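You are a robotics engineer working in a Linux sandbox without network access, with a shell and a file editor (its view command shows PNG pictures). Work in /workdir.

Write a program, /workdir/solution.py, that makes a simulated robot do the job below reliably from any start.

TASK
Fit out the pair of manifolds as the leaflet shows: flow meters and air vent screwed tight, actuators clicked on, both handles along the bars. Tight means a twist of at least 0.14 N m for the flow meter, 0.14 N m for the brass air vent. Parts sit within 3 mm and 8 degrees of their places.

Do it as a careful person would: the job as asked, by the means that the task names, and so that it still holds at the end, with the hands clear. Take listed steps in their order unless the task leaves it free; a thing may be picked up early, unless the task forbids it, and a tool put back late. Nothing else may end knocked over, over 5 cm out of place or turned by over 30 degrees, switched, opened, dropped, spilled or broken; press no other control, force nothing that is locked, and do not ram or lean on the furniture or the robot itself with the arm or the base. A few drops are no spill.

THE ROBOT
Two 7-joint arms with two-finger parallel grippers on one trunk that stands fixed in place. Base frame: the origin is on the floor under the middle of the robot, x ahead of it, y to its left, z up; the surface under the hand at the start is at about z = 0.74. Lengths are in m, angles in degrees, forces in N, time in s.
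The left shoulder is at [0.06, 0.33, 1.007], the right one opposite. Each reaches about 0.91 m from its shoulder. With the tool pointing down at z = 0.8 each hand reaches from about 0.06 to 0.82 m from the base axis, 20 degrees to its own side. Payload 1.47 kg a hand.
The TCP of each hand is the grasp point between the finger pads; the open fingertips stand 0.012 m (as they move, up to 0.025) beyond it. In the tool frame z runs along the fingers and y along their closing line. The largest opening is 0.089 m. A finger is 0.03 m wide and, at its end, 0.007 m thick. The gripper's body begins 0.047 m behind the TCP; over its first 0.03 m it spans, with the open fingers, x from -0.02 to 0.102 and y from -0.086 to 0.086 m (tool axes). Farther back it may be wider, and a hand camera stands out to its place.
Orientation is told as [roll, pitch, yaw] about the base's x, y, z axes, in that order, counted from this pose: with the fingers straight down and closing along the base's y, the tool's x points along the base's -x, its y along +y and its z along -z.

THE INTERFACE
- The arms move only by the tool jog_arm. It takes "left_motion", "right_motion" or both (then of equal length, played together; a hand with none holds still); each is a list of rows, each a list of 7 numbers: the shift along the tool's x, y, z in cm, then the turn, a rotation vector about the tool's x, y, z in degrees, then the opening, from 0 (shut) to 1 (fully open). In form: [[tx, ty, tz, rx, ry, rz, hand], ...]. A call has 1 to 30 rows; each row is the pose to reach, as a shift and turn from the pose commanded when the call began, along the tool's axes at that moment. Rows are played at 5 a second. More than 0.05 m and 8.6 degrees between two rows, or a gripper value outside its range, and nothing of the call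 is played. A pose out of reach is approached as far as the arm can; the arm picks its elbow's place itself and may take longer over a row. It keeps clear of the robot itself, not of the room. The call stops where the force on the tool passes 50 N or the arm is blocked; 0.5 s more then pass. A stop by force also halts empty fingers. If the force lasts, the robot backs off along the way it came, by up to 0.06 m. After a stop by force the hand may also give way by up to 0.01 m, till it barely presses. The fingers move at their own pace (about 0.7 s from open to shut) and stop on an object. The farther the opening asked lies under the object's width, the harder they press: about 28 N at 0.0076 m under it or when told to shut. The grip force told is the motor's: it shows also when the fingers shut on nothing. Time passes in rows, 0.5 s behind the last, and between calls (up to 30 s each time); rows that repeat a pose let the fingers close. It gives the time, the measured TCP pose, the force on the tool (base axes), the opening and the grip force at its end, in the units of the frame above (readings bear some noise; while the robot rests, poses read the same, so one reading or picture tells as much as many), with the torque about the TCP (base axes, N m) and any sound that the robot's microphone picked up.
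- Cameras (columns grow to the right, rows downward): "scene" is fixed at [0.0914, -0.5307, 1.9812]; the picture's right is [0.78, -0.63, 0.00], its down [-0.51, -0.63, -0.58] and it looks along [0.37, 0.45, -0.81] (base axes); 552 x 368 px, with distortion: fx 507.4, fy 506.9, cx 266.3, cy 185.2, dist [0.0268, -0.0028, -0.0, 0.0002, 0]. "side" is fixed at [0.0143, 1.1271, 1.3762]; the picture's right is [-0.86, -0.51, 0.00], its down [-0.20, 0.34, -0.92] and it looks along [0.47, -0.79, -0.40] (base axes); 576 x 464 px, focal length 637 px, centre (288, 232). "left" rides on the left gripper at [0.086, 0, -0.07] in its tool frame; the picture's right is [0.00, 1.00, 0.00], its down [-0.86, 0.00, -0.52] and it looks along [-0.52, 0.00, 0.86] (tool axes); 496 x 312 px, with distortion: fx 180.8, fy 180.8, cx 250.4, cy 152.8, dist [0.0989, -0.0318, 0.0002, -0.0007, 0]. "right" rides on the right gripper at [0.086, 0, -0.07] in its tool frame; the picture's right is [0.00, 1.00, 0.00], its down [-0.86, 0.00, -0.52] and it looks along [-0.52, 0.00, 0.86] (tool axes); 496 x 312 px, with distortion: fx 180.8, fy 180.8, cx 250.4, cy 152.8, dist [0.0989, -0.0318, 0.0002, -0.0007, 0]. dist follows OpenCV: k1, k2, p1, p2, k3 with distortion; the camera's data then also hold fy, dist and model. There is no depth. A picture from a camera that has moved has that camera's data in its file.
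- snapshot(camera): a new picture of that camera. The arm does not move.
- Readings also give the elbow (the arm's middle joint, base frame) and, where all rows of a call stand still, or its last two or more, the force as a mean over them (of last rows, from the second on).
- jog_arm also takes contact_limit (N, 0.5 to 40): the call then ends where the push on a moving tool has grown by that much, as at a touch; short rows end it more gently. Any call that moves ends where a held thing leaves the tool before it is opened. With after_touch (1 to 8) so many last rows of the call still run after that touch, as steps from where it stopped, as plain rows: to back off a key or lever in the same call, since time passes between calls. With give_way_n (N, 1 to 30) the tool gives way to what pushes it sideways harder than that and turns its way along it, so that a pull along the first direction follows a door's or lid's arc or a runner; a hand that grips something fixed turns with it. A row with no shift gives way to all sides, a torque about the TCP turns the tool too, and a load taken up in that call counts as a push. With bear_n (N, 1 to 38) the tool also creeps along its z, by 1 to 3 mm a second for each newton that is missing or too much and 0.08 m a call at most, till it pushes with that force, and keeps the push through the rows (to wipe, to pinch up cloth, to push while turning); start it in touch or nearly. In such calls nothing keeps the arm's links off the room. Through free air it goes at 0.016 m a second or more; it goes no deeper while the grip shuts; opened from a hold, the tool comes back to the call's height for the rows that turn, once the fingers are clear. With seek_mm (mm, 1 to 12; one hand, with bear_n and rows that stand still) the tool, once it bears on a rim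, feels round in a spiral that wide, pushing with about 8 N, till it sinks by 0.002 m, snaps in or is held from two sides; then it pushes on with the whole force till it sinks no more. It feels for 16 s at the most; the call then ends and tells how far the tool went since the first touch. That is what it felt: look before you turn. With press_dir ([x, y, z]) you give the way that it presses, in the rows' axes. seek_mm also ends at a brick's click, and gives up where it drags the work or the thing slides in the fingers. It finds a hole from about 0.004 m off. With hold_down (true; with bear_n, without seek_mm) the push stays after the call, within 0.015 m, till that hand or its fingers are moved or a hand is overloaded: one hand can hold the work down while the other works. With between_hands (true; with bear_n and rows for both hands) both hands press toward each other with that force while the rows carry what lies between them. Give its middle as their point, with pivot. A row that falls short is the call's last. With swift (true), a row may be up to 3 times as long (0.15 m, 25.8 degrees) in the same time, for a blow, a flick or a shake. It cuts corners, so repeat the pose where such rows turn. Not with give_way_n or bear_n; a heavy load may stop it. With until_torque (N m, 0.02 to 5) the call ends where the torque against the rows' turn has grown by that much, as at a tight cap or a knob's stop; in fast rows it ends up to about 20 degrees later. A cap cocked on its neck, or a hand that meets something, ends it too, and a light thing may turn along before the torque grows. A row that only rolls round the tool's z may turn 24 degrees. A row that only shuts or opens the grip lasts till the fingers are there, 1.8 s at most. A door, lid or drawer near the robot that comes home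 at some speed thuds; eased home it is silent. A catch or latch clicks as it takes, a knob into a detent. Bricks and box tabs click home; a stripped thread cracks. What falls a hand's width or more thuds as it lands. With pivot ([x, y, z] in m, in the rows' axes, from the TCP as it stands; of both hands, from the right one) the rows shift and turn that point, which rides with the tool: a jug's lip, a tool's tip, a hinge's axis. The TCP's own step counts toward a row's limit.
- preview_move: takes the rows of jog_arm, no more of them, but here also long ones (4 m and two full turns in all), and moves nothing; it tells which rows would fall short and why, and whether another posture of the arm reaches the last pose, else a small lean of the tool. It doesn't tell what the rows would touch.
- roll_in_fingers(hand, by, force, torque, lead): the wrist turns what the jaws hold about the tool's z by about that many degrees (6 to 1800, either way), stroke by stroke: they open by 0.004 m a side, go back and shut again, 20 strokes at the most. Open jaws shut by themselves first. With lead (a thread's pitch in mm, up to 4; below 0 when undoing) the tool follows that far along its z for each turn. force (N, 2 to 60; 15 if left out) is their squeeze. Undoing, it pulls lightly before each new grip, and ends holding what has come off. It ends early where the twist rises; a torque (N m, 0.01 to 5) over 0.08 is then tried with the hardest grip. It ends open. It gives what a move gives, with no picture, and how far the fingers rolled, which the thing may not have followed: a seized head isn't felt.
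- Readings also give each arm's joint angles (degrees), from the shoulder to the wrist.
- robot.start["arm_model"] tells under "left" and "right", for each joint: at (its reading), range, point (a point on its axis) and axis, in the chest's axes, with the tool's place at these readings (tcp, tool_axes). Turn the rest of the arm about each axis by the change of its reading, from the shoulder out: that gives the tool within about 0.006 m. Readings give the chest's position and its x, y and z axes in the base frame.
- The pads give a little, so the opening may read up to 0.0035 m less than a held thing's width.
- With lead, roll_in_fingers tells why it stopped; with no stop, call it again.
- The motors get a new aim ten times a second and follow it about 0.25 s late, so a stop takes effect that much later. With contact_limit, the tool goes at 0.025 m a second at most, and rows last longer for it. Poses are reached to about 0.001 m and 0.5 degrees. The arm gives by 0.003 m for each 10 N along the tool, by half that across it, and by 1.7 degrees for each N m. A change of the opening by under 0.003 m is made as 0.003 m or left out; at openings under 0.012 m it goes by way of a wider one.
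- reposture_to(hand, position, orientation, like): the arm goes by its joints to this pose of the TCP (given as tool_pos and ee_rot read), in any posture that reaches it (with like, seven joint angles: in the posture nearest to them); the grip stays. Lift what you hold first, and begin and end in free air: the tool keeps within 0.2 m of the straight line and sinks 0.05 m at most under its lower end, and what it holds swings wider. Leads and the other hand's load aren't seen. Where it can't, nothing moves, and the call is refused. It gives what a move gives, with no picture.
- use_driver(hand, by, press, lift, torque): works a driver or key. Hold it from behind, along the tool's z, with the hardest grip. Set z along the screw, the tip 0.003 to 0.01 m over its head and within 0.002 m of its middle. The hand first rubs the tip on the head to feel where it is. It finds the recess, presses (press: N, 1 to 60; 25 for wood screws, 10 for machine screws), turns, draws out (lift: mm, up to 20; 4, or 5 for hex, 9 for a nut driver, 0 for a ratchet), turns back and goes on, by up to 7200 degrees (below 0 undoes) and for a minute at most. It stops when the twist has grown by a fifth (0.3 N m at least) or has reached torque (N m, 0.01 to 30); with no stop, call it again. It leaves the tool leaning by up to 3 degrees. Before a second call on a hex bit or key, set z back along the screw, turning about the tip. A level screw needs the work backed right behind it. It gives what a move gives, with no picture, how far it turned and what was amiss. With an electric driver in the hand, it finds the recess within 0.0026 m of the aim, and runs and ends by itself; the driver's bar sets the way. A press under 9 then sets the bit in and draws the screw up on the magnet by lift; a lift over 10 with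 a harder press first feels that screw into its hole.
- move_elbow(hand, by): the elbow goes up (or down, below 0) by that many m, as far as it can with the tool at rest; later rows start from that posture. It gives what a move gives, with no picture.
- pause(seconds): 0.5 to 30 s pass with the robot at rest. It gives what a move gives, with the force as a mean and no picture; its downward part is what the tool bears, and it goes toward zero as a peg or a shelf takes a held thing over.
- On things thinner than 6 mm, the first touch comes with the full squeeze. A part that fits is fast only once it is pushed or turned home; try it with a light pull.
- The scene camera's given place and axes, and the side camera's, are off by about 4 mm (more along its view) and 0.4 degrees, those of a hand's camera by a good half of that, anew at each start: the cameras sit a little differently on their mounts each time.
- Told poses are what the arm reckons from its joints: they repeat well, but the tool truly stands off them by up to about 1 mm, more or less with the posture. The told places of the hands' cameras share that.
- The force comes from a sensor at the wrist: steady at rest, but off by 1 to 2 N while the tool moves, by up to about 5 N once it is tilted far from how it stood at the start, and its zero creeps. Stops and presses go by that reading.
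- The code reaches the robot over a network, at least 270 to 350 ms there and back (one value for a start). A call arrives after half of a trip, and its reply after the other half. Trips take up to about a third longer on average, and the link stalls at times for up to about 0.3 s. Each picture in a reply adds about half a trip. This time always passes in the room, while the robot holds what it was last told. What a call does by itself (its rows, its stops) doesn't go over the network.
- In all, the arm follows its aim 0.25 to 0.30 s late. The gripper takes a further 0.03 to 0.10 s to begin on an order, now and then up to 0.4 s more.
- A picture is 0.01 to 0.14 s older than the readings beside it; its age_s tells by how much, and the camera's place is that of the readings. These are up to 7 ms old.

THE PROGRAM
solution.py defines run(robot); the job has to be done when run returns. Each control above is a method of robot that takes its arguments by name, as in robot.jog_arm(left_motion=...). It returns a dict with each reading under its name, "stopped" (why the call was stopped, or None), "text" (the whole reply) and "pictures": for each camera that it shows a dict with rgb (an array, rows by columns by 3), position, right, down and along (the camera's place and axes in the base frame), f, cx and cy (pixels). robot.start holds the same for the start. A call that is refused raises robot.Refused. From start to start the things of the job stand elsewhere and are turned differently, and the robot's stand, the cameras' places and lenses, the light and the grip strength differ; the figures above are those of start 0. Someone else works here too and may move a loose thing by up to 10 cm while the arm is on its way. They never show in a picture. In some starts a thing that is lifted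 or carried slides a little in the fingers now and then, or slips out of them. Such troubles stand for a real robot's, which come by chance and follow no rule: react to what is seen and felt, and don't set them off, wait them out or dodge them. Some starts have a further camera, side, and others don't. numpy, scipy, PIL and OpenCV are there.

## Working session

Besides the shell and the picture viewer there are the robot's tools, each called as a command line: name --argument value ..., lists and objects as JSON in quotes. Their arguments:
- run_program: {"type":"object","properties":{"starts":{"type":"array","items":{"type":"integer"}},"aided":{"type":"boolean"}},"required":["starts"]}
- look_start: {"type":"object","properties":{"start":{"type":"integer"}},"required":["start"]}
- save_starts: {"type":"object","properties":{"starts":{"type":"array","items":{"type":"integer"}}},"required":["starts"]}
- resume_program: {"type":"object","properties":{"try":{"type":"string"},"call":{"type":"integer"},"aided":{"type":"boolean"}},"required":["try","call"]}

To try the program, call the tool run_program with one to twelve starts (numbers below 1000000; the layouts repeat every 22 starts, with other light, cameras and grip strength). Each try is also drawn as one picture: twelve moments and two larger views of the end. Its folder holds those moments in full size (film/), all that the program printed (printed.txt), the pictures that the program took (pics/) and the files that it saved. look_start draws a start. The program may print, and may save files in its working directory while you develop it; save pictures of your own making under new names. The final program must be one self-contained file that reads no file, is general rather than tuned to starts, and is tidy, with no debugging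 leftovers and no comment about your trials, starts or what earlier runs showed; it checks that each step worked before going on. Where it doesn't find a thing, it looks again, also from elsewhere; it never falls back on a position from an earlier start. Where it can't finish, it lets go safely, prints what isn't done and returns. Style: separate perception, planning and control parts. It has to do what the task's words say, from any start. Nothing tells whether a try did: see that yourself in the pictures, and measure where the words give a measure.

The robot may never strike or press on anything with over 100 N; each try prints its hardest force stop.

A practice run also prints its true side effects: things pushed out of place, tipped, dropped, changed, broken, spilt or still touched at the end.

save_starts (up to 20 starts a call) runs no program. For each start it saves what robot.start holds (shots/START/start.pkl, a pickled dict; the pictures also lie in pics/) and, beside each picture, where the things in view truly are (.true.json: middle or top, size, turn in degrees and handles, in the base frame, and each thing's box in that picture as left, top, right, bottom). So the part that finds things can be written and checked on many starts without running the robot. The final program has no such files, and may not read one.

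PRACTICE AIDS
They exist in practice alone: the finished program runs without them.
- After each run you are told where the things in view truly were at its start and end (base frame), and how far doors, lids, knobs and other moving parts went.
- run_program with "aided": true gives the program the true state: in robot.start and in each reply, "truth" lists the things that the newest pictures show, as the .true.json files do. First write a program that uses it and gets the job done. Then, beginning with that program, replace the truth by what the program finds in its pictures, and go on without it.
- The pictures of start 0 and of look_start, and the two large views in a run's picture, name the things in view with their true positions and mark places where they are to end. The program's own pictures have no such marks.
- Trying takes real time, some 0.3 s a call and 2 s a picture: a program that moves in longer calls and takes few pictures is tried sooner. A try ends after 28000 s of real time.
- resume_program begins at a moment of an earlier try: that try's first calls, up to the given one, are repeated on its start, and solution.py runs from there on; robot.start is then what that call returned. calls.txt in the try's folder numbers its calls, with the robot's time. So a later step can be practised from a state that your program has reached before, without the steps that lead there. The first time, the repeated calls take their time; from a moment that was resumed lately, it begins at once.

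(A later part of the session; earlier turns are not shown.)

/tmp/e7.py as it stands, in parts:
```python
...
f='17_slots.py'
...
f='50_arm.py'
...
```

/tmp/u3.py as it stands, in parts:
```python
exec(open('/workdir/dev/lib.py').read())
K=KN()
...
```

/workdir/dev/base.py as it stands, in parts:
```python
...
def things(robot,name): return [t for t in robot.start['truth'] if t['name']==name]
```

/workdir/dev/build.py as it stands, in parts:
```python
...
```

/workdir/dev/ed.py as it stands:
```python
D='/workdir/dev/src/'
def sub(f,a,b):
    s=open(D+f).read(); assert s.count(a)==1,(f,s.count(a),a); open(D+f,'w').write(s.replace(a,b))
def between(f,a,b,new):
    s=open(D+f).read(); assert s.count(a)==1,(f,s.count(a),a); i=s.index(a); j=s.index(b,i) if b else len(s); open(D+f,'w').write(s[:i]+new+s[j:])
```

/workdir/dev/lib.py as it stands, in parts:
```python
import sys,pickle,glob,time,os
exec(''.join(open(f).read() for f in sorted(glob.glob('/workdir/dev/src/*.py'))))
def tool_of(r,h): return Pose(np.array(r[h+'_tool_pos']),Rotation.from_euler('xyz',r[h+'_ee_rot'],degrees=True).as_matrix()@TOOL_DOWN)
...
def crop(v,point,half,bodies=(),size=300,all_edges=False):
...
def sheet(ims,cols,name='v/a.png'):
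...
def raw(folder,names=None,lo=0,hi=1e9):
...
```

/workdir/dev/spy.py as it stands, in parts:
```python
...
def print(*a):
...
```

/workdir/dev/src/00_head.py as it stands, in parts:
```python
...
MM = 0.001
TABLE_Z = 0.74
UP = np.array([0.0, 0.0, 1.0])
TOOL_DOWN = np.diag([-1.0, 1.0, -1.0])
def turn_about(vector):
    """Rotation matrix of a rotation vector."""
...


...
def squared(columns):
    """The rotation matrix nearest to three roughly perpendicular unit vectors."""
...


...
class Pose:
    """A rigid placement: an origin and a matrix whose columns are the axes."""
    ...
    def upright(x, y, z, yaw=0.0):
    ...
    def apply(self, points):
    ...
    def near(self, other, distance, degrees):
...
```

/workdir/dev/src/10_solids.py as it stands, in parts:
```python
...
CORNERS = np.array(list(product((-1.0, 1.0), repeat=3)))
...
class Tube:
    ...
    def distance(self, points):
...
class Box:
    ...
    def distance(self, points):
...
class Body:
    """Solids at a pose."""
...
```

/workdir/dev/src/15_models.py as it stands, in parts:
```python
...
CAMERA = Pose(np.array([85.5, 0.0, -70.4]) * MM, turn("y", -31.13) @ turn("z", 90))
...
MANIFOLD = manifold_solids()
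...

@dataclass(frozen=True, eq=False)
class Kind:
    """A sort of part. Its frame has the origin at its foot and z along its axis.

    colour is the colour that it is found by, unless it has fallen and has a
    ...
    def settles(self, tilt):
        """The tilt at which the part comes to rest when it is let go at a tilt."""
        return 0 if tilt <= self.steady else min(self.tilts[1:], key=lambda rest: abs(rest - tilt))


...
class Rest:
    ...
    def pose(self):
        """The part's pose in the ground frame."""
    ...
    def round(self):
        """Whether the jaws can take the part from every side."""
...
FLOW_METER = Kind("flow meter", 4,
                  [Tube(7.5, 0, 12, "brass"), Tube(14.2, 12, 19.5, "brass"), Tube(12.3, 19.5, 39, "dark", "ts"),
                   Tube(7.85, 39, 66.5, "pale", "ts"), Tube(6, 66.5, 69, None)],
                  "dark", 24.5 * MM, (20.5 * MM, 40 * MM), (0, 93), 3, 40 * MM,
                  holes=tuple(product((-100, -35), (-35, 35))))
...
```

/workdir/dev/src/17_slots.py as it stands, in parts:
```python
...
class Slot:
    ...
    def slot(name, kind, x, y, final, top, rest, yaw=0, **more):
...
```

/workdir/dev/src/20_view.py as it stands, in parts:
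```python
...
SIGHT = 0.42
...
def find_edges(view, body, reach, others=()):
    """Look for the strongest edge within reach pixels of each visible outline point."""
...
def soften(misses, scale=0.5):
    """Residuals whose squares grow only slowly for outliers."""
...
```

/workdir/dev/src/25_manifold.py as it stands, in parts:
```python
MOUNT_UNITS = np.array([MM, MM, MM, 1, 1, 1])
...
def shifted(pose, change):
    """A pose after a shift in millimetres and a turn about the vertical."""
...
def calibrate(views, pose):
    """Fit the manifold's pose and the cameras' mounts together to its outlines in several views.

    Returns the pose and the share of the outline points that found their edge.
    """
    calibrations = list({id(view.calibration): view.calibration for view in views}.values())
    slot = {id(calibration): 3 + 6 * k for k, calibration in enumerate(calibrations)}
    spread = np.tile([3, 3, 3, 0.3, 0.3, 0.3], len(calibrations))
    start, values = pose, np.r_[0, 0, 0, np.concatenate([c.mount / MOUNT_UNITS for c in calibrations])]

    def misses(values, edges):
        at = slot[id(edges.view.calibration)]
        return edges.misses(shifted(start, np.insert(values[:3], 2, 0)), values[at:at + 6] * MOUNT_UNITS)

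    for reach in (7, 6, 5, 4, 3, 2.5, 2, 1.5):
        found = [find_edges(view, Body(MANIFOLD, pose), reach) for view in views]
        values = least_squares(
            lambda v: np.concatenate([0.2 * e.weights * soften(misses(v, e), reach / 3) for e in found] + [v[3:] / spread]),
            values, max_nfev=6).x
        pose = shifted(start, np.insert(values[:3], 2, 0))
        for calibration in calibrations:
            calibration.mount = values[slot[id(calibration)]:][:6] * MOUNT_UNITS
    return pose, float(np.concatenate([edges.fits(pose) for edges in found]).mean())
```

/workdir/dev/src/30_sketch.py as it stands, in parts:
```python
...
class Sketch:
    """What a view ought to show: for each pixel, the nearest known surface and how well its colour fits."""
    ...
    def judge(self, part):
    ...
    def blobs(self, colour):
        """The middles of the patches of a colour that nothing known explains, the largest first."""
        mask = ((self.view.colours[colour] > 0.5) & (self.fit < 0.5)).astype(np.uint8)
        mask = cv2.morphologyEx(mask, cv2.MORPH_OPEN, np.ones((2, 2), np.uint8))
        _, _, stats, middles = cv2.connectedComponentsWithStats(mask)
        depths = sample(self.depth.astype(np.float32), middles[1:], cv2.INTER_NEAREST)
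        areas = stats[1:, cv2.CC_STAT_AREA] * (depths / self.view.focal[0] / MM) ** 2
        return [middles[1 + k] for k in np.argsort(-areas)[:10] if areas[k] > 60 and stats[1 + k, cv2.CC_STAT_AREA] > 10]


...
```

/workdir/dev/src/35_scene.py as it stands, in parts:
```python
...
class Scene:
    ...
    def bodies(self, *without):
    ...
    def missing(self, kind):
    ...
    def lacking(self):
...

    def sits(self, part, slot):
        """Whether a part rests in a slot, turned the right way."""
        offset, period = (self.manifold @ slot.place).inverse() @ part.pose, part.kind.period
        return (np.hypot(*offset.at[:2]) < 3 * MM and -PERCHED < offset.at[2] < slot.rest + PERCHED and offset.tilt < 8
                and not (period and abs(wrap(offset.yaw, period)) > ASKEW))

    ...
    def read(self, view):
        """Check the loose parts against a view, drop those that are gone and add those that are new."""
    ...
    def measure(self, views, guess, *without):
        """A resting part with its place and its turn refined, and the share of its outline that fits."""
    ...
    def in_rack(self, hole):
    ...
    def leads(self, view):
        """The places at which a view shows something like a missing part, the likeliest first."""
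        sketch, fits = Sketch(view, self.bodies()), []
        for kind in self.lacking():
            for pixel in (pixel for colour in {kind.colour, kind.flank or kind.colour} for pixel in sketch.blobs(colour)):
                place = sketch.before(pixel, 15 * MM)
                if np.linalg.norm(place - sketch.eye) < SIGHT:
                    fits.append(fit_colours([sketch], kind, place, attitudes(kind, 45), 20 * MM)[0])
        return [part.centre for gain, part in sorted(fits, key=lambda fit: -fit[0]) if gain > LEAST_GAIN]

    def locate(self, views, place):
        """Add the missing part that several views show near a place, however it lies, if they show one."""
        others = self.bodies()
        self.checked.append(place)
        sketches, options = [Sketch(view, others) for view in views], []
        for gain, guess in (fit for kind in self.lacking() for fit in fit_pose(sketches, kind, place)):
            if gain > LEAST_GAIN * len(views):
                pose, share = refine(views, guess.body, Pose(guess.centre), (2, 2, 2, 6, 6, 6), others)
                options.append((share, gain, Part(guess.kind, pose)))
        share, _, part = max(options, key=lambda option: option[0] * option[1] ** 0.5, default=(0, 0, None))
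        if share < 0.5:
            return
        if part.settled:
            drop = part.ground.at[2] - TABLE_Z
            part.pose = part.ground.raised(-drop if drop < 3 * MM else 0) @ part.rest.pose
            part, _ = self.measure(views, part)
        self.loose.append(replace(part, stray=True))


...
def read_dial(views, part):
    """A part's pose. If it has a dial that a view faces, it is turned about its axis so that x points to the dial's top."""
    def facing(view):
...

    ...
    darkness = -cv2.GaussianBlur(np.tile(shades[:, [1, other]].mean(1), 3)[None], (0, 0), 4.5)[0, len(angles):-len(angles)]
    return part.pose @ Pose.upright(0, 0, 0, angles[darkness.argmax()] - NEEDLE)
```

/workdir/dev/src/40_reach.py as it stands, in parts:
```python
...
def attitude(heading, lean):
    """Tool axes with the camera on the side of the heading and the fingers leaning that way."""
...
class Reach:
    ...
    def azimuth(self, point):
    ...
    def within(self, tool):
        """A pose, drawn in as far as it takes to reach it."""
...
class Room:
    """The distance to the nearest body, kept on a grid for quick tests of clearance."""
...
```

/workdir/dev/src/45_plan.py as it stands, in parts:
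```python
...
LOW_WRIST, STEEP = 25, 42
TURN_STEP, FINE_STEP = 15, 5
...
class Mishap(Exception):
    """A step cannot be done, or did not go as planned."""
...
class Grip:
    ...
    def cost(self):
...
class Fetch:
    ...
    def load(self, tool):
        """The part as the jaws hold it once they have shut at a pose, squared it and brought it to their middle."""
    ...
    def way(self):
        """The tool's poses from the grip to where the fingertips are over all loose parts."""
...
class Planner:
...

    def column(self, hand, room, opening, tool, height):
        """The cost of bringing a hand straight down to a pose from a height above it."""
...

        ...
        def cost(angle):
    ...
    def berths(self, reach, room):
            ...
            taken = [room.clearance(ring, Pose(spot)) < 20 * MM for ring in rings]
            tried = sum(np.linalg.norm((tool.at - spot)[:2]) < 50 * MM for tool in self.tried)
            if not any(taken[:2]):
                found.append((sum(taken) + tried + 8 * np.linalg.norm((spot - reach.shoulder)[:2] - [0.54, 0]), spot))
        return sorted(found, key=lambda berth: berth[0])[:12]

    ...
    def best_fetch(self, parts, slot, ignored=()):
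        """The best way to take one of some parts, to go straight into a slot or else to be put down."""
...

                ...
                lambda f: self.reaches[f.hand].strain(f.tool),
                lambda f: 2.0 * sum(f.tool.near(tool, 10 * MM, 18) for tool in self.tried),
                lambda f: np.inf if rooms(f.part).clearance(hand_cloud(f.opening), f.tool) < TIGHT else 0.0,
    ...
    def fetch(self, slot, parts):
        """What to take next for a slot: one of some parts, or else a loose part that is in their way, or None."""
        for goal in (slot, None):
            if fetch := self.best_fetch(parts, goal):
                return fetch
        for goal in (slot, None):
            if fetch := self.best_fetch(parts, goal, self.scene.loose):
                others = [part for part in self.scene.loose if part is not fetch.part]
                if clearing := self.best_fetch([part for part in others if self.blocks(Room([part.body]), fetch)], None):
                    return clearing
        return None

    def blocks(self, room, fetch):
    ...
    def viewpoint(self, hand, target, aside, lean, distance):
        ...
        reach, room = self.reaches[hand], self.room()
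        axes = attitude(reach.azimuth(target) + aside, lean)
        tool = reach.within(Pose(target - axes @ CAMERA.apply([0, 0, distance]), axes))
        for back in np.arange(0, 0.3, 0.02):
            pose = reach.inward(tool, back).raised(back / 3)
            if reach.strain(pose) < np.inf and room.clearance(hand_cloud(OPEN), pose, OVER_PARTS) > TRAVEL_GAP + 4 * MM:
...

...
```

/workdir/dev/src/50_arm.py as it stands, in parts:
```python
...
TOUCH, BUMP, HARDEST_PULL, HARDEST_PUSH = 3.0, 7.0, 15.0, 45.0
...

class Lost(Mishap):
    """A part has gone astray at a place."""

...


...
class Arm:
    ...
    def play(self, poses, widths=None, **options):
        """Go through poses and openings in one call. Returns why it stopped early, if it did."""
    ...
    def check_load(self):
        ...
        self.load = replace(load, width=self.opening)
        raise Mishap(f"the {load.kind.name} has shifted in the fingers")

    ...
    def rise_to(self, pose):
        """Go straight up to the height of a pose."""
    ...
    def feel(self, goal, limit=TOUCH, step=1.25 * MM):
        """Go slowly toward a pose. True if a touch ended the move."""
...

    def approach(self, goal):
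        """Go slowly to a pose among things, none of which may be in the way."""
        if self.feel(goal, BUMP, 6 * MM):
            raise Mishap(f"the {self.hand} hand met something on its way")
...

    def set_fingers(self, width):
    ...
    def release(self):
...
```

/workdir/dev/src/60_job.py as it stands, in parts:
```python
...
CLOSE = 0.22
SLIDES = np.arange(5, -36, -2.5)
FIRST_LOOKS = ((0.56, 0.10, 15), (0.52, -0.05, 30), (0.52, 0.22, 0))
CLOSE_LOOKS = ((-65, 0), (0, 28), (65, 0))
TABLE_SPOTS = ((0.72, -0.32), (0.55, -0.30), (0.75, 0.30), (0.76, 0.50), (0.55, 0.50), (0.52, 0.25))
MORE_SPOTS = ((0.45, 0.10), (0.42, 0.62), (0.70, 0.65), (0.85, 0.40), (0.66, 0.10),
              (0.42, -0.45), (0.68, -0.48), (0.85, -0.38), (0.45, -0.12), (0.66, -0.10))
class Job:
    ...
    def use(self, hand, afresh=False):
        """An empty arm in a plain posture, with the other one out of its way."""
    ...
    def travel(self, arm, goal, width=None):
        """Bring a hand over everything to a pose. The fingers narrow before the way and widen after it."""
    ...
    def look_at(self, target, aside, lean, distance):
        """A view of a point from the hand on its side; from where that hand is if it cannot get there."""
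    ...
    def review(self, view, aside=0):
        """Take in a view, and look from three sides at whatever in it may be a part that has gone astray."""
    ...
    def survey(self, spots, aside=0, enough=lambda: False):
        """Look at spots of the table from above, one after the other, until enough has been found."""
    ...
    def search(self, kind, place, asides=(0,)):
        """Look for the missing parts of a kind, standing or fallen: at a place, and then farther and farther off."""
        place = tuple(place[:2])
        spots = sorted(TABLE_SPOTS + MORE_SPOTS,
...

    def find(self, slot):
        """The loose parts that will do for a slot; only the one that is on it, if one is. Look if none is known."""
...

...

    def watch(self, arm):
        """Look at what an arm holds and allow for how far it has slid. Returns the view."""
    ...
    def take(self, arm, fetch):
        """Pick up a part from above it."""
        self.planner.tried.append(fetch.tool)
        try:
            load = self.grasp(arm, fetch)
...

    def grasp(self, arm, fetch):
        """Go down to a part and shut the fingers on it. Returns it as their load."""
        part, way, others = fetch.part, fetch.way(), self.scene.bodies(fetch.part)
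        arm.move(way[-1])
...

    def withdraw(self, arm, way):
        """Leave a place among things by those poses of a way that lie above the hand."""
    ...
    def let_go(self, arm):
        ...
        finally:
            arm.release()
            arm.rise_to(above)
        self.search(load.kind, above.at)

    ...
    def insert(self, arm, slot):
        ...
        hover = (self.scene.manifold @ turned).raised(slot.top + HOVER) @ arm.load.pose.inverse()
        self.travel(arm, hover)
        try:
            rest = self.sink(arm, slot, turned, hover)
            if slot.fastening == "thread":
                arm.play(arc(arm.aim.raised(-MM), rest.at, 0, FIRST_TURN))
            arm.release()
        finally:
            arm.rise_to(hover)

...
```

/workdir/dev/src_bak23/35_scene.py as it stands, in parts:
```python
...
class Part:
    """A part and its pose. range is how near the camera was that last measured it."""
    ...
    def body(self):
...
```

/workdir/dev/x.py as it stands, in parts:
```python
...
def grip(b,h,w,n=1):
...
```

View /workdir/v/a.png

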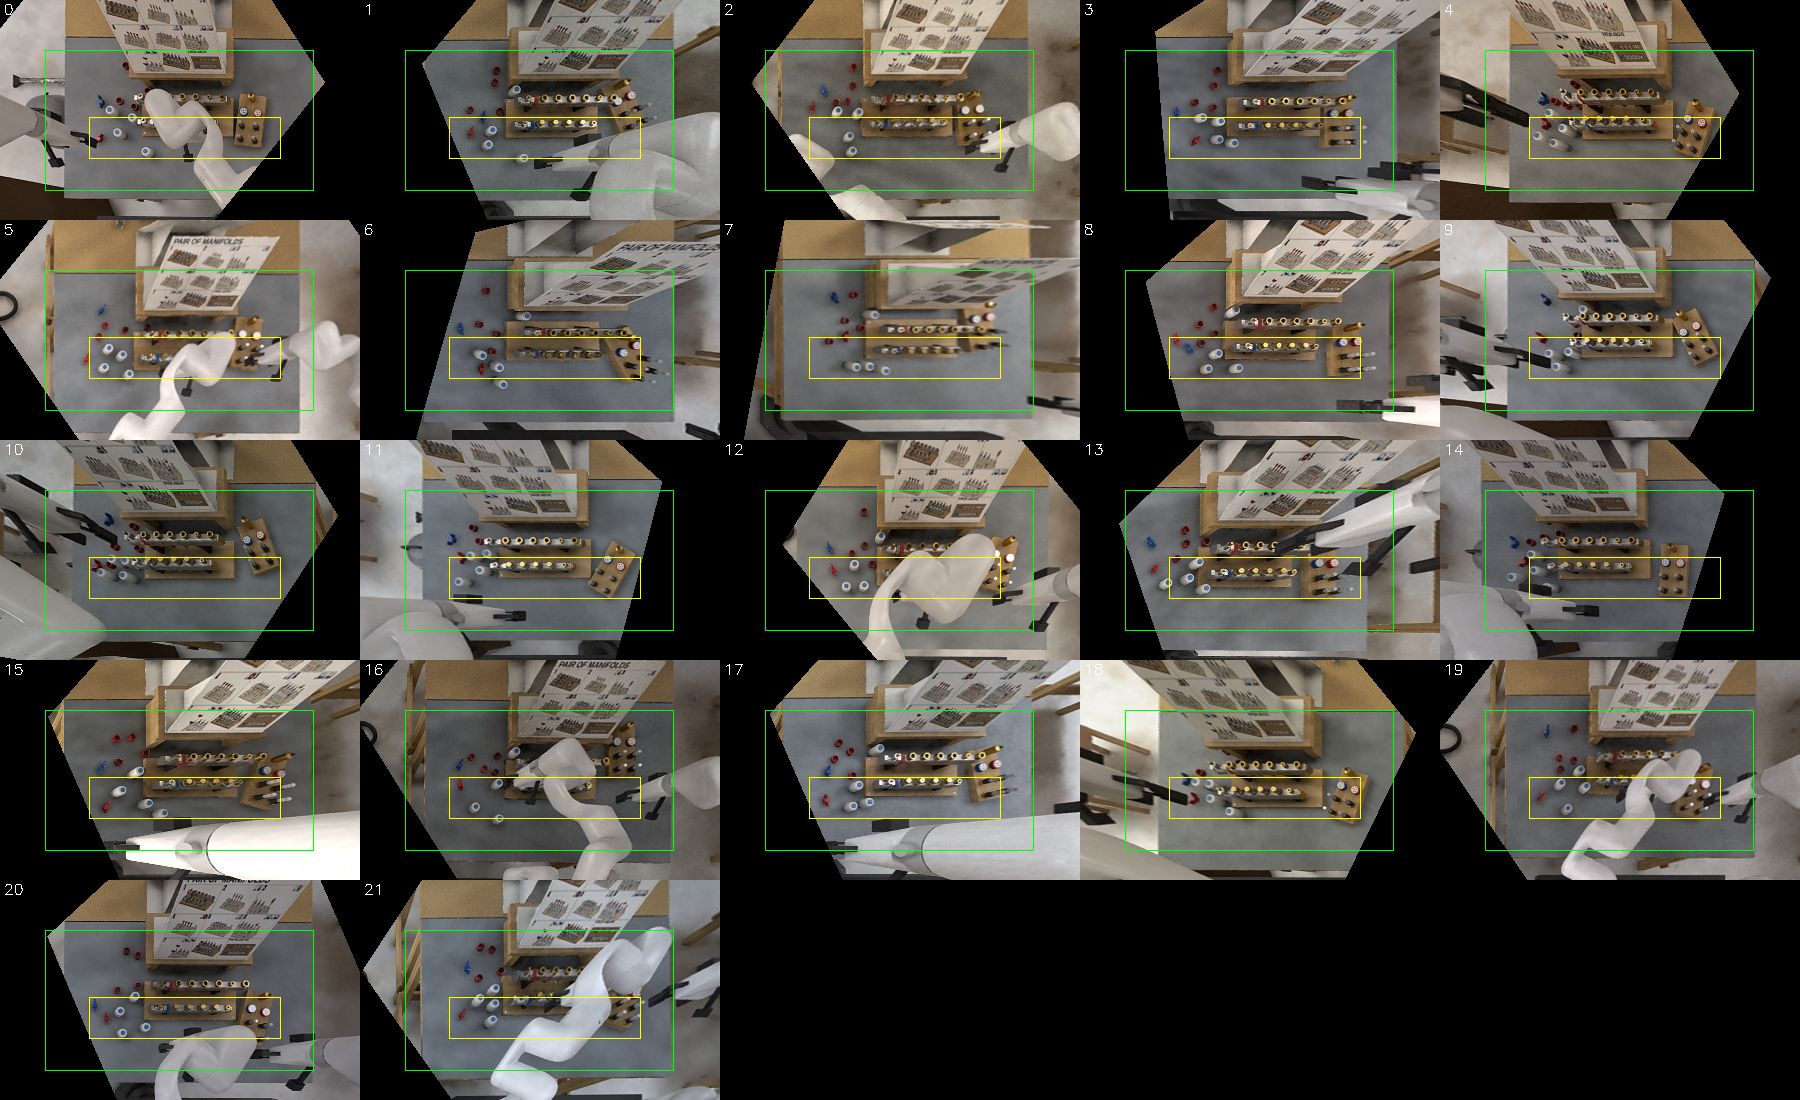

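```bash
cd /workdir; python - <<'EOF'
exec(open('dev/ed.py').read())
# table extent
sub('00_head.py','TABLE_Z = 0.74\n','TABLE_Z, TABLE_WIDTH = 0.74, 1.2\n')
sub('35_scene.py','''    def sits(self, part, slot):''','''    def margin(self, point):
        """How far a point lies from the nearer end of the table, amid which the manifold stands."""
        return TABLE_WIDTH / 2 - abs(point[1] - self.manifold.at[1])

    def sits(self, part, slot):''')
sub('35_scene.py','''                if np.linalg.norm(place - sketch.eye) < SIGHT:
                    fits''','''                if np.linalg.norm(place - sketch.eye) < SIGHT and self.margin(place) > 0:
                    fits''')
sub('45_plan.py','if not any(taken[:2]):','if not any(taken[:2]) and self.scene.margin(spot) > 0.12:')
# locate
sub('35_scene.py','''                options.append((share, gain, Part(guess.kind, pose)))
        share, _, part = max(options, key=lambda option: option[0] * option[1] ** 0.5, default=(0, 0, None))
        if share < 0.5:
            return
''','''                gaps = np.min([body.distance(pose.apply(guess.kind.points)) for body in others], axis=0)
                if share > 0.6 and (gaps < -2 * MM).mean() < 0.23:
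                    options.append((share * gain ** 0.5, Part(guess.kind, pose)))
        if not options:
            return
        part = max(options, key=lambda option: option[0])[1]
''')
sub('35_scene.py','''"""Add the missing part that several views show near a place, however it lies, if they show one."""''','''"""Add the missing part that several views show near a place, however it lies, unless it would lie inside things."""''')
# settles
between('15_models.py','        """The tilt at which the part comes to rest when','\n\n@dataclass(frozen=True, eq=False)\nclass Rest','''        """The tilt at which the part comes to rest when it is let go at a tilt; in doubt, the greater one."""
        fallen = (rest for rest in self.tilts[1:] if rest >= tilt - max(8, self.steady))
        return 0 if tilt <= self.steady else next(fallen, self.tilts[-1])
''')
# viewpoint
between('45_plan.py','        axes = attitude(reach.azimuth(target) + aside, lean)\n','            pose = reach.inward','''        for share, back in product((1, 0.5, 0), np.arange(0, 0.3, 0.02)):
            axes = attitude(reach.azimuth(target) + aside, share * lean)
            tool = reach.within(Pose(target - axes @ CAMERA.apply([0, 0, distance]), axes))
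''')
# tried
between('45_plan.py','''        """What to take next for a slot: one of some parts, or else''','''        for goal in (slot, None):
            if fetch := self.best_fetch(parts, goal, self.scene.loose)''','''        """What to take next for a slot: one of some parts, or else a loose part that is in their way, or None.

        A part that has often been tried where it is will rather be put down elsewhere first.
        """
        fresh = [part for part in parts if self.tries(part.centre) < 3]
        for some, goal in ((fresh, slot), (parts, None), (parts, slot)):
            if fetch := self.best_fetch(some, goal):
                return fetch
''')
sub('45_plan.py','''            tried = sum(np.linalg.norm((tool.at - spot)[:2]) < 50 * MM for tool in self.tried)
''','')
sub('45_plan.py','''                found.append((sum(taken) + tried + 8 * np.linalg.norm((spot - reach.shoulder)[:2] - [0.54, 0]), spot))''','''                offside = np.linalg.norm((spot - reach.shoulder)[:2] - [0.54, 0])
                found.append((sum(taken) + self.tries(spot) + 8 * offside, spot))''')
sub('45_plan.py','''    def column(self, hand''','''    def tries(self, place):
        return sum(np.linalg.norm((tool.at - place)[:2]) < 45 * MM for tool in self.tried)

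    def column(self, hand''')
sub('45_plan.py','lambda f: 2.0 * sum(f.tool.near','lambda f: 3.0 * sum(f.tool.near')
# shifted
sub('50_arm.py','''class Lost(Mishap):''','''class Shifted(Mishap):
    """A part has moved in the fingers, which still hold it."""


class Lost(Mishap):''')
sub('50_arm.py','raise Mishap(f"the {load.kind.name} has shifted','raise Shifted(f"the {load.kind.name} has shifted')
sub('50_arm.py','''    def approach(self, goal):
        """Go slowly to a pose among things, none of which may be in the way."""
        if self.feel(goal, BUMP, 6 * MM):''','''    def approach(self, goal, limit=BUMP):
        """Go slowly to a pose among things, none of which may be in the way."""
        if self.feel(goal, limit, 6 * MM):''')
sub('60_job.py','SLIDES = np.arange(5, -36, -2.5)','SLIDES = np.arange(5, -43, -2.5)')
between('60_job.py','''        self.planner.tried.append(fetch.tool)
        try:''','''    def grasp(self''','''        part, way = fetch.part, fetch.way()[1:]
        self.scene.loose.remove(part)
        try:
            arm.load = self.grasp(arm, fetch)
            if part.stray:
                arm.approach(way[0], HARDEST_PULL)
            self.withdraw(arm, way)
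        except Shifted:
            self.withdraw(arm, way)
            if fetch.slot:
                self.watch(arm)
        except Mishap:
            arm.load = None
            arm.set_fingers(fetch.opening)
            self.withdraw(arm, way)
            self.search(part.kind, part.pose.at)
            raise

''')
sub('60_job.py','fetch.part, fetch.way(), self.scene.bodies(fetch.part)','fetch.part, fetch.way(), self.scene.bodies()')
sub('60_job.py','''        self.travel(arm, hover)
        try:
            rest =''','''        try:
            self.travel(arm, hover)
        except Shifted:
            self.watch(arm)
            return self.insert(arm, slot)
        try:
            rest =''')
sub('60_job.py','''            arm.release()
            arm.rise_to(above)''','''            arm.release()
            arm.play([arm.aim] * 5)
            arm.rise_to(above)''')
between('60_job.py','''        place = tuple(place[:2])''','''    def find(self, slot)''','''        def found():
            return self.scene.missing(kind) <= 0

        place = tuple(place[:2])
        spots = sorted(TABLE_SPOTS + MORE_SPOTS,
                       key=lambda spot: (spot[1] * place[1] < 0, np.linalg.norm(np.subtract(spot, place))))
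        for aside in asides:
            self.scene.upset, self.scene.checked = True, []
            self.survey([place], aside, found)
            if not found():
                self.review(self.look_at(np.array([*place, TABLE_Z]), aside + 50, 0, 0.24), aside)
            self.survey(spots, aside, found)

''')
EOF
sed -n '/def face/,/def take/p' dev/src/60_job.py
```

```text
    def face(self, slot):
        """Bring a hand over what is to be taken next for a slot, once that has been looked at from close by.

        Strays go first, since they get harder to reach as the manifold fills.
        """
        for tries in range(ATTEMPTS):
            parts = self.find(slot)
            fetch = (self.planner.fetch(slot, [part for part in parts if part.stray])
                     or self.planner.fetch(slot, [part for part in parts if not part.stray]))
            if fetch is None:
                self.survey([part.pose.at[:2] for part in parts], (30, -30)[self.scene.looks % 2])
                raise Impasse(f"there is no way to take the {slot.kind.name}")
            arm, above = self.arms[fetch.hand], fetch.way()[-1]
            if tries and self.busy == fetch.hand and abs(arm.width - fetch.opening) < MM and arm.aim.near(above, 12 * MM, 10):
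                return arm, fetch
            self.travel(self.use(fetch.hand, fetch.grip.lean > STEEP), above, fetch.opening)
            if tries and fetch.part.seen == self.scene.looks and fetch.part.range < CLOSE:
                return arm, fetch
            self.review(arm.look())
        raise Impasse(f"the {slot.kind.name} is not where it seems to be")

    def take(self, arm, fetch):
```

```bash
cd /workdir; python - <<'EOF'
exec(open('dev/ed.py').read())
sub('60_job.py','''        self.scene.loose.remove(part)
        try:
            arm.load = self.grasp''','''        self.planner.tried.append(fetch.tool)
        self.scene.loose.remove(part)
        try:
            arm.load = self.grasp''')
sub('60_job.py','''            self.travel(self.use(fetch.hand, fetch.grip.lean > STEEP), above, fetch.opening)
''','''            try:
                self.travel(self.use(fetch.hand, fetch.grip.lean > STEEP), above, fetch.opening)
            except Mishap:
                self.planner.tried.append(fetch.tool)
                raise
''')
sub('45_plan.py','''        fresh = [part for part in parts if self.tries(part.centre) < 3]
        for some, goal in ((fresh, slot), (parts, None), (parts, slot)):''','''        stubborn = [part for part in parts if self.tries(part.centre) > 2]
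        for some, goal in (([part for part in parts if part not in stubborn], slot), (parts, None), (stubborn, slot)):''')
sub('60_job.py','''            self.watch(arm)
            return self.insert(arm, slot)
''','''            self.watch(arm)
            self.insert(arm, slot)
            return
''')
EOF
cp -r dev/src dev/src_bak29; python dev/build.py final; python dev/lint.py; grep -n "no free way" runs/028_start26/log.txt | head -3; n=$(grep -n "no free way" runs/028_start26/log.txt | head -1 | cut -d: -f1); sed -n "$((n-14)),$((n+8))p" runs/028_start26/log.txt | cut -c1-200; cat /tmp/f2.py
```

```text
2415 lines
undefined []
attrs ['Refused', 'x']
unused []
long [(206, 126), (1176, 135), (2202, 126)]
1518:PRINT Trouble: there is no free way
1521:PRINT Trouble: there is no free way
1524:PRINT Trouble: there is no free way
 * sight_height d[-0.31 -0.56 -0.48] r[-0.3  0.2 -0. ] true-est [-0.8 1.6 1.3] tilt 0/0.3 yaw -90/0 (0.6s)
 > work_in 
  #1053 t2337 r jog14 con=4.0 [605.9 -124.7 850.4] h60 l0 F [-1.0, -0.1, 1.5] Tz 0.02 o41.5 J14,29,8,98,-5,54,-36 stopped in row 13 (right hand): TOUCH
  * excess 0.2
 #1054 t2338 r jog1 [605.8 -124.8 850.3] h60 l0 F [-0.9, 0.0, 1.2] Tz 0.02 o50.4  
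 #1055 t2340 r jog4 [605.4 -125.0 888.0] h60 l0 F [-0.9, -0.5, 0.9] Tz 0.02 o50.4  
 #1056 snapshot right
 * sight_height d[0.01 -0.70 -0.74] r[ 0.3 -0.2 -0. ] true-est [-1.0 0.2 0.0] tilt 0/0.0 yaw -90/0 (0.4s)
 * sight_fitted [0.0 -0.7 -0.7] dial 2.5 true-est [-1.0 0.2 0.0] tilt 0/0.0 yaw -90/0 (0.7s)
===== red thermometer n1056 t2340 real1927
* fetch left red thermometer [703.1 153.0 807.7] tilt65 lean30 spin0 rise2 shift0 back0 ROUGH STAGE (0.8s)
> park 
 #1057 t2345 r jog10 [419.8 -420.8 1028.9] h0 l0 F [-1.3, -0.2, 0.7] Tz 0.02 o50.4 J-5,-21,-8,127,-3,74,-12 
 #1058 t2346 r rep0 [420.1 -420.2 1030.4] h0 l0 F [-1.1, -0.1, 1.2] Tz 0.02 o50.4 J-5,-21,-8,127,-3,74,-12 
PRINT Trouble: there is no free way
===== red thermometer n1058 t2346 real1931
* fetch left red thermometer [703.1 153.0 807.7] tilt65 lean30 spin0 rise2 shift0 back0 ROUGH STAGE (0.7s)
PRINT Trouble: there is no free way
===== red thermometer n1058 t2346 real1933
* fetch left red thermometer [703.1 153.0 807.7] tilt65 lean30 spin0 rise2 shift0 back0 ROUGH STAGE (0.7s)
PRINT Trouble: there is no free way
===== red thermometer n1058 t2346 real1934
* fetch left red thermometer [703.1 153.0 807.7] tilt65 lean30 spin0 rise2 shift0 back0 ROUGH STAGE (0.7s)
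import sys; A=sys.argv[1]; sys.argv=['x']
exec(open('/workdir/dev/fuzz.py').read())
def att(p):
    s,h=swing_and_heading(p.axes); return f'{(p.at*1000).round().astype(int)} h{h:.0f} l{np.linalg.norm(s):.0f}'
_go=Player.go
def go(s,h,goal,cloud):
    n=len(s.out); start,Q=s.at[h],s.Q[h]; _go(s,h,goal,cloud)
    if len(s.out)>n:
        reach,room=RE[h],s.PL.room(); print('  ',s.out[n:],h,att(start),'->',att(goal),'Q',Q.round(),'twist %.0f %.0f'%tuple(reach.twist(p.at,swing_and_heading(p.axes)[1]) for p in (start,goal)),'stretch %.3f %.3f'%(reach.stretch(start),reach.stretch(goal)))
        for level in (0.88,0.94,1.0,1.06):
            out,over=(reach.within(e.raised(level-e.at[2])) if e.at[2]<level-MM else e for e in (start,goal))
            def info(a,b,floor):
                G=reach.glide(a,b,15*MM); return 'st%d gap%.1f'%(sum(reach.strain(p,4*MM)==np.inf for p in G),1000*min(room.clearance(cloud,p,floor) for p in G))
            P=reach.postures(Q,out,over,goal); bad=[q for q in P if not reach.sound(q)]
            print('     ',level,info(start,out,TABLE_Z),'|',info(out,over,OVER_PARTS),'|',info(goal,over,TABLE_Z),'fore %.0f'%(1000*min(forearm_gap(reach,room,q) for q in P)),len(bad),bad and bad[len(bad)//2].round())
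Player.go=go
for seed in eval(A):
    S,sl,text=case(seed); P=Player(S); ok=P.fill(sl,True); print(seed,'ok  ' if ok else 'FAIL',text,*P.out,flush=True)
```

```bash
cd /workdir; awk 'length>120 {print FILENAME": "FNR": "length": "$0}' dev/src/*.py | cut -c1-200
```

```text
dev/src/10_solids.py: 107: 126:         ends = [(a, b) for a, b in combinations(CORNERS, 2) if (a != b).sum() == 1 and (self.edges == "a" or a[2] + b[2] > 0)]
dev/src/20_view.py: 56: 121:         self.told = Pose(np.array(picture["position"], float), squared([picture[k] for k in ("right", "down", "along")]))
dev/src/25_manifold.py: 76: 124:             lambda v: np.concatenate([0.2 * e.weights * soften(misses(v, e), reach / 3) for e in found] + [v[3:] / spread]),
dev/src/30_sketch.py: 88: 123:             low, high = (np.clip(limit, 0, size).astype(int) for limit in (pixels.min(0) - margin, pixels.max(0) + margin))
dev/src/30_sketch.py: 164: 121:         return [middles[1 + k] for k in np.argsort(-areas)[:10] if areas[k] > 60 and stats[1 + k, cv2.CC_STAT_AREA] > 10]
dev/src/35_scene.py: 107: 124:         return [sketch.judge(Part(kind, pose)) for kind in self.lacking() if {hole, (-hole[0], -hole[1])} & set(kind.holes)]
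dev/src/35_scene.py: 133: 122:             for pixel in (pixel for colour in {kind.colour, kind.flank or kind.colour} for pixel in sketch.blobs(colour)):
dev/src/35_scene.py: 140: 124:         """Add the missing part that several views show near a place, however it lies, unless it would lie inside things."""
dev/src/35_scene.py: 181: 121:     """For some rotations, a part where it explains most within reach of a centre, each with its gain, the best first."""
dev/src/35_scene.py: 197: 135:         nudges = [turn_about(np.multiply(way, degrees)) for way in product((0, -1, 1), (0, -1, 1), (0, -1, 1)[:3 if kind.span else 1])]
dev/src/35_scene.py: 204: 124:     """A part's pose. If it has a dial that a view faces, it is turned about its axis so that x points to the dial's top."""
dev/src/35_scene.py: 216: 123:     darkness = -cv2.GaussianBlur(np.tile(shades[:, [1, other]].mean(1), 3)[None], (0, 0), 4.5)[0, len(angles):-len(angles)]
dev/src/45_plan.py: 145: 124:         return tuple(np.r_[self.pose.at * 10, self.pose.axes[:, 2], self.pose.axes[:, 0] * bool(self.kind.period)].round(2))
dev/src/45_plan.py: 148: 124:         """For each lean, the cost of how the part comes to rest if it is put down so, and the tool's pose over the spot."""
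dev/src/45_plan.py: 323: 121:                 if clearing := self.best_fetch([part for part in others if self.blocks(Room([part.body]), fetch)], None):
dev/src/45_plan.py: 341: 123:             return max(cost(hand, replace(grip, spin=(grip.spin - back) % 360)) for back in range(0, sweep + 1, TURN_STEP))
dev/src/50_arm.py: 101: 121:             self.aim = Pose(start.at + line * ((self.tool.at - start.at) @ line) / (line @ line + 1e-12), poses[-1].axes)
dev/src/60_job.py: 76: 121:             for aside, lean, distance in ((0, 25, 0.30), (-70, 0, 0.22), (0, 15, 0.21), (90, 0, 0.22))[hand == "right":]:
dev/src/60_job.py: 168: 126:             if tries and self.busy == fetch.hand and abs(arm.width - fetch.opening) < MM and arm.aim.near(above, 12 * MM, 10):
dev/src/60_job.py: 239: 122:         """Lower what an arm holds until it touches or the fingers are down, let go of it and see how it comes to rest."""
```

```bash
cd /workdir; python - <<'EOF'
exec(open('dev/ed.py').read())
sub('10_solids.py','''        ends = [(a, b) for a, b in combinations(CORNERS, 2) if (a != b).sum() == 1 and (self.edges == "a" or a[2] + b[2] > 0)]
''','''        corners = CORNERS if self.edges == "a" else CORNERS[CORNERS[:, 2] > 0]
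        ends = [(a, b) for a, b in combinations(corners, 2) if (a != b).sum() == 1]
''')
sub('20_view.py','''        self.told = Pose(np.array(picture["position"], float), squared([picture[k] for k in ("right", "down", "along")]))
''','''        axes = squared([picture[name] for name in ("right", "down", "along")])
        self.told = Pose(np.array(picture["position"], float), axes)
''')
between('25_manifold.py','    def misses(values, edges):','        pose = shifted(start','''    def residuals(values, found, scale):
        pose = shifted(start, np.insert(values[:3], 2, 0))
        mounts = [values[slot[id(edges.view.calibration)]:][:6] * MOUNT_UNITS for edges in found]
        misses = [0.2 * edges.weights * soften(edges.misses(pose, mount), scale) for edges, mount in zip(found, mounts)]
        return np.concatenate([*misses, values[3:] / spread])

    for reach in (7, 6, 5, 4, 3, 2.5, 2, 1.5):
        found = [find_edges(view, Body(MANIFOLD, pose), reach) for view in views]
        values = least_squares(residuals, values, max_nfev=6, args=(found, reach / 3)).x
''')
sub('30_sketch.py','''            low, high = (np.clip(limit, 0, size).astype(int) for limit in (pixels.min(0) - margin, pixels.max(0) + margin))
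''','''            low, high = np.clip([pixels.min(0) - margin, pixels.max(0) + margin], 0, size).astype(int)
''')
sub('30_sketch.py','''        areas = stats[1:, cv2.CC_STAT_AREA] * (depths / self.view.focal[0] / MM) ** 2
        return [middles[1 + k] for k in np.argsort(-areas)[:10] if areas[k] > 60 and stats[1 + k, cv2.CC_STAT_AREA] > 10]
''','''        counts = stats[1:, cv2.CC_STAT_AREA]
        areas = counts * (depths / self.view.focal[0] / MM) ** 2
        return [middles[1 + k] for k in np.argsort(-areas)[:10] if areas[k] > 60 and counts[k] > 10]
''')
sub('35_scene.py','''        return [sketch.judge(Part(kind, pose)) for kind in self.lacking() if {hole, (-hole[0], -hole[1])} & set(kind.holes)]
''','''        kinds = [kind for kind in self.lacking() if hole in kind.holes or (-hole[0], -hole[1]) in kind.holes]
        return [sketch.judge(Part(kind, pose)) for kind in kinds]
''')
sub('35_scene.py','''            for pixel in (pixel for colour in {kind.colour, kind.flank or kind.colour} for pixel in sketch.blobs(colour)):
''','''            for pixel in (pixel for colour in {rest.colour for rest in kind.rests} for pixel in sketch.blobs(colour)):
''')
sub('35_scene.py','''"""Add the missing part that several views show near a place, however it lies, unless it would lie inside things."""''','''"""Add the missing part that several views show near a place, however it lies, but not inside other things."""''')
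sub('35_scene.py','''"""For some rotations, a part where it explains most within reach of a centre, each with its gain, the best first."""''','''"""For each rotation, the gain and the part where it explains most within reach of a centre; the best first."""''')
sub('35_scene.py','''        nudges = [turn_about(np.multiply(way, degrees)) for way in product((0, -1, 1), (0, -1, 1), (0, -1, 1)[:3 if kind.span else 1])]
''','''        steps = (0, -degrees, degrees)
        nudges = [turn_about(vector) for vector in product(steps, steps, steps if kind.span else (0,))]
''')
sub('35_scene.py','''"""A part's pose. If it has a dial that a view faces, it is turned about its axis so that x points to the dial's top."""''','''"""A part's pose; if a view faces a dial on it, turned about its axis so that x points to the dial's top."""''')
between('35_scene.py','''    darkness = -cv2''','''    return part.pose @ Pose.upright(0, 0, 0, angles''','''    shades = cv2.GaussianBlur(np.tile(shades[:, [1, other]].mean(1), 3)[None], (0, 0), 4.5).reshape(3, -1)[1]
''')
sub('35_scene.py','angles[darkness.argmax()]','angles[shades.argmin()]')
sub('45_plan.py','''        return tuple(np.r_[self.pose.at * 10, self.pose.axes[:, 2], self.pose.axes[:, 0] * bool(self.kind.period)].round(2))
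''','''        x, _, z = self.pose.axes.T
        return tuple(np.r_[self.pose.at * 10, z, x * bool(self.kind.period)].round(2))
''')
sub('45_plan.py','''"""For each lean, the cost of how the part comes to rest if it is put down so, and the tool's pose over the spot."""''','''"""For each lean, the cost of how the part comes to rest if put down so, and the tool's pose over the spot."""''')
sub('45_plan.py','''                if clearing := self.best_fetch([part for part in others if self.blocks(Room([part.body]), fetch)], None):
''','''                blocking = [part for part in others if self.blocks(Room([part.body]), fetch)]
                if clearing := self.best_fetch(blocking, None):
''')
sub('45_plan.py','''            return max(cost(hand, replace(grip, spin=(grip.spin - back) % 360)) for back in range(0, sweep + 1, TURN_STEP))
''','''            spins = range(grip.spin - sweep, grip.spin + 1, TURN_STEP)
            return max(cost(hand, replace(grip, spin=spin % 360)) for spin in spins)
''')
sub('50_arm.py','''            self.aim = Pose(start.at + line * ((self.tool.at - start.at) @ line) / (line @ line + 1e-12), poses[-1].axes)
''','''            share = (self.tool.at - start.at) @ line / (line @ line + 1e-12)
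            self.aim = Pose(start.at + share * line, poses[-1].axes)
''')
sub('60_job.py','''            for aside, lean, distance in ((0, 25, 0.30), (-70, 0, 0.22), (0, 15, 0.21), (90, 0, 0.22))[hand == "right":]:''','''            for aside, lean, distance in MANIFOLD_LOOKS[hand == "right":]:''')
sub('60_job.py','''CLOSE_LOOKS =''','''MANIFOLD_LOOKS = ((0, 25, 0.30), (-70, 0, 0.22), (0, 15, 0.21), (90, 0, 0.22))
CLOSE_LOOKS =''')
sub('60_job.py','''            if tries and self.busy == fetch.hand and abs(arm.width - fetch.opening) < MM and arm.aim.near(above, 12 * MM, 10):
''','''            ready = self.busy == fetch.hand and abs(arm.width - fetch.opening) < MM and arm.aim.near(above, 12 * MM, 10)
            if tries and ready:
''')
sub('60_job.py','''"""Lower what an arm holds until it touches or the fingers are down, let go of it and see how it comes to rest."""''','''"""Lower what an arm holds until it touches or the fingers are down, let go and see how it comes to rest."""''')
EOF
awk 'length>120 {print FILENAME": "FNR": "length": "$0}' dev/src/*.py | cut -c1-200; python dev/build.py final; python dev/lint.py; sed -n '/^def calibrate/,$p' dev/src/25_manifold.py; export OMP_NUM_THREADS=1; timeout 500 python /tmp/u3.py
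```

```text
2426 lines
undefined []
attrs ['Refused', 'x']
unused []
long []
def calibrate(views, pose):
    """Fit the manifold's pose and the cameras' mounts together to its outlines in several views.

    Returns the pose and the share of the outline points that found their edge.
    """
    calibrations = list({id(view.calibration): view.calibration for view in views}.values())
    slot = {id(calibration): 3 + 6 * k for k, calibration in enumerate(calibrations)}
    spread = np.tile([3, 3, 3, 0.3, 0.3, 0.3], len(calibrations))
    start, values = pose, np.r_[0, 0, 0, np.concatenate([c.mount / MOUNT_UNITS for c in calibrations])]

    def residuals(values, found, scale):
        pose = shifted(start, np.insert(values[:3], 2, 0))
        mounts = [values[slot[id(edges.view.calibration)]:][:6] * MOUNT_UNITS for edges in found]
        misses = [0.2 * edges.weights * soften(edges.misses(pose, mount), scale) for edges, mount in zip(found, mounts)]
        return np.concatenate([*misses, values[3:] / spread])

    for reach in (7, 6, 5, 4, 3, 2.5, 2, 1.5):
        found = [find_edges(view, Body(MANIFOLD, pose), reach) for view in views]
        values = least_squares(residuals, values, max_nfev=6, args=(found, reach / 3)).x
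        pose = shifted(start, np.insert(values[:3], 2, 0))
        for calibration in calibrations:
            calibration.mount = values[slot[id(calibration)]:][:6] * MOUNT_UNITS
    return pose, float(np.concatenate([edges.fits(pose) for edges in found]).mean())
023_start22 {} [] 3.5s
023_start23 {'actuator': 1} [] 3.6s
023_start24 {} [] 3.9s
023_start27 {} [] 3.6s
023_start36 {} [] 3.6s
023_start38 {} [] 3.1s
023_start40 {'flow meter': 2, 'actuator': 1} [] 3.4s
023_start42 {} [] 3.5s
```

```bash
cd /workdir; export OMP_NUM_THREADS=1; sed 's#/workdir/dev/src/#/workdir/dev/src_bak28/#' dev/lib.py > /tmp/lib28.py; sed 's#/workdir/dev/lib.py#/tmp/lib28.py#' /tmp/u3.py > /tmp/u3b.py; python /tmp/u3b.py; grep -n "update" runs/023_start40/log.txt | head -10 | cut -c1-150;  grep -n "update" runs/027_start40/log.txt | head -10 | cut -c1-150
```

```text
023_start22 {} [] 3.5s
023_start23 {'actuator': 1} [] 3.7s
023_start24 {} [] 3.9s
023_start27 {} [] 3.4s
023_start36 {} [] 3.6s
023_start38 {} [] 3.2s
023_start40 {'flow meter': 2, 'actuator': 1} [] 3.2s
023_start42 {} [] 3.4s
15:* update missing {'flow meter': 3, 'air vent': 1, 'lock ring': 4, 'actuator': 4, 'red thermometer': 1, 'blue handle': 1, 'red handle': 1} rack None
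18:* update missing {'flow meter': 2, 'lock ring': 4, 'actuator': 4, 'blue handle': 1, 'red handle': 1} rack [561 -399 740] (0.7s)
33:* update missing {'flow meter': 2, 'actuator': 2, 'blue handle': 1, 'red handle': 1} rack [561 -399 740] (1.5s)
36:* update missing {'flow meter': 2, 'actuator': 2, 'red handle': 1} rack [561 -399 740] (0.5s)
39:* update missing {'flow meter': 2, 'actuator': 1} rack [561 -399 740] (0.9s)
42:* update missing {'flow meter': 2, 'actuator': 1} rack [561 -399 740] (1.9s)
50:* update missing {'actuator': 1} rack [561 -399 740] (0.6s)
136:* update missing {'actuator': 1} rack [561 -399 740] (0.7s)
172:  * update missing {'flow meter': 1, 'actuator': 1} rack [561 -399 740] (0.6s)
174:  * update missing {'flow meter': 1, 'actuator': 1} rack [561 -399 740] (0.6s)
15:* update missing {'flow meter': 4, 'air vent': 1, 'lock ring': 4, 'actuator': 4, 'blue thermometer': 1, 'red thermometer': 1, 'blue handle': 1, 're
18:* update missing {'flow meter': 2, 'lock ring': 4, 'actuator': 4, 'blue handle': 1, 'red handle': 1} rack [561 -398 740]  (1.1s)
33:* update missing {'flow meter': 2, 'actuator': 2, 'blue handle': 1, 'red handle': 1} rack [561 -398 740]  (2.1s)
36:* update missing {'flow meter': 2, 'actuator': 2, 'red handle': 1} rack [561 -398 740]  (0.8s)
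39:* update missing {'flow meter': 2, 'actuator': 1} rack [561 -398 740]  (0.7s)
42:* update missing {'flow meter': 2, 'actuator': 1} rack [561 -398 740]  (1.5s)
45:* update missing {'flow meter': 2} rack [561 -398 740]  (0.8s)
48:* update missing {'flow meter': 2} rack [561 -398 740]  (0.6s)
51:* update missing {'flow meter': 2} rack [561 -398 740]  (0.3s)
54:* update missing {'flow meter': 2} rack [561 -398 740]  (0.9s)
```

```bash
cd /workdir; export OMP_NUM_THREADS=1; cat > /tmp/k5.py <<'EOF'
exec(open('/workdir/dev/lib.py').read())
ims=[]
for i,(name,n,a,r,T) in enumerate(raw('027_start40',['update'],0,70)):
    S,v=a
    if S.rack is None: continue
    sk=Sketch(v,S.bodies())
    for hole in FLOW_METER.holes:
      for way in (1,-1):
        pose=S.in_rack(tuple(way*np.array(hole)))
        if any(np.linalg.norm(p.pose.at-pose.at)<0.015 for p in S.loose): continue
        if not any(t['name']=='flow meter' and np.linalg.norm(np.array(t['centre'])[:2]-pose.at[:2])<0.01 for t in T): continue
        m=sk.judge(Part(FLOW_METER,pose))
        if np.linalg.norm(m.part.middle-v.eye)>SIGHT: continue
        p,share=S.measure([v],m.part)
        print(n,np.round(pose.at*1000),'gain%.0f nov%.2f shown%.2f agr%.2f spill%.2f share%.2f'%(m.gain,m.novelty,m.shown,m.agreement,m.spill,share))
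        ims.append(crop(v,m.part.centre,0.06,[m.part.body],size=240))
sheet(ims,6)
EOF
python /tmp/k5.py
```

```text
46 [ 456. -402.  751.] gain269 nov0.33 shown1.00 agr0.97 spill0.00 share0.96
46 [ 518. -421.  751.] gain257 nov0.35 shown1.00 agr0.95 spill0.00 share0.80
```

View /workdir/v/a.png

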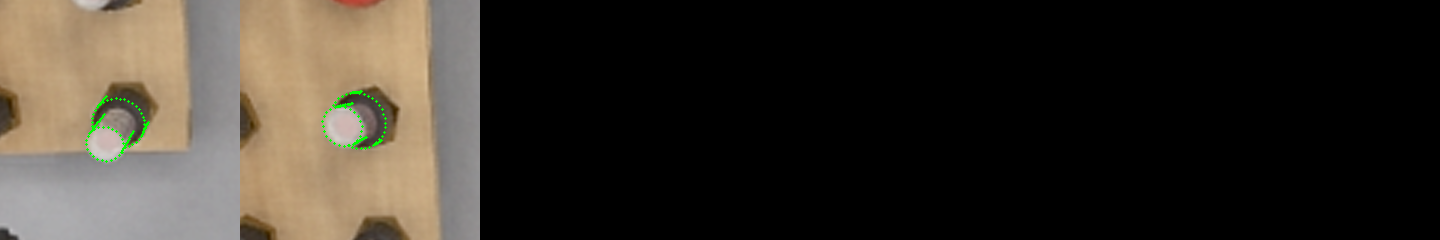

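```bash
cd /workdir; rm -rf dev/src_bak29; cp -r dev/src dev/src_bak29; python dev/build.py dev extra=dev/e_drop.py
```

```text
2615 lines
```

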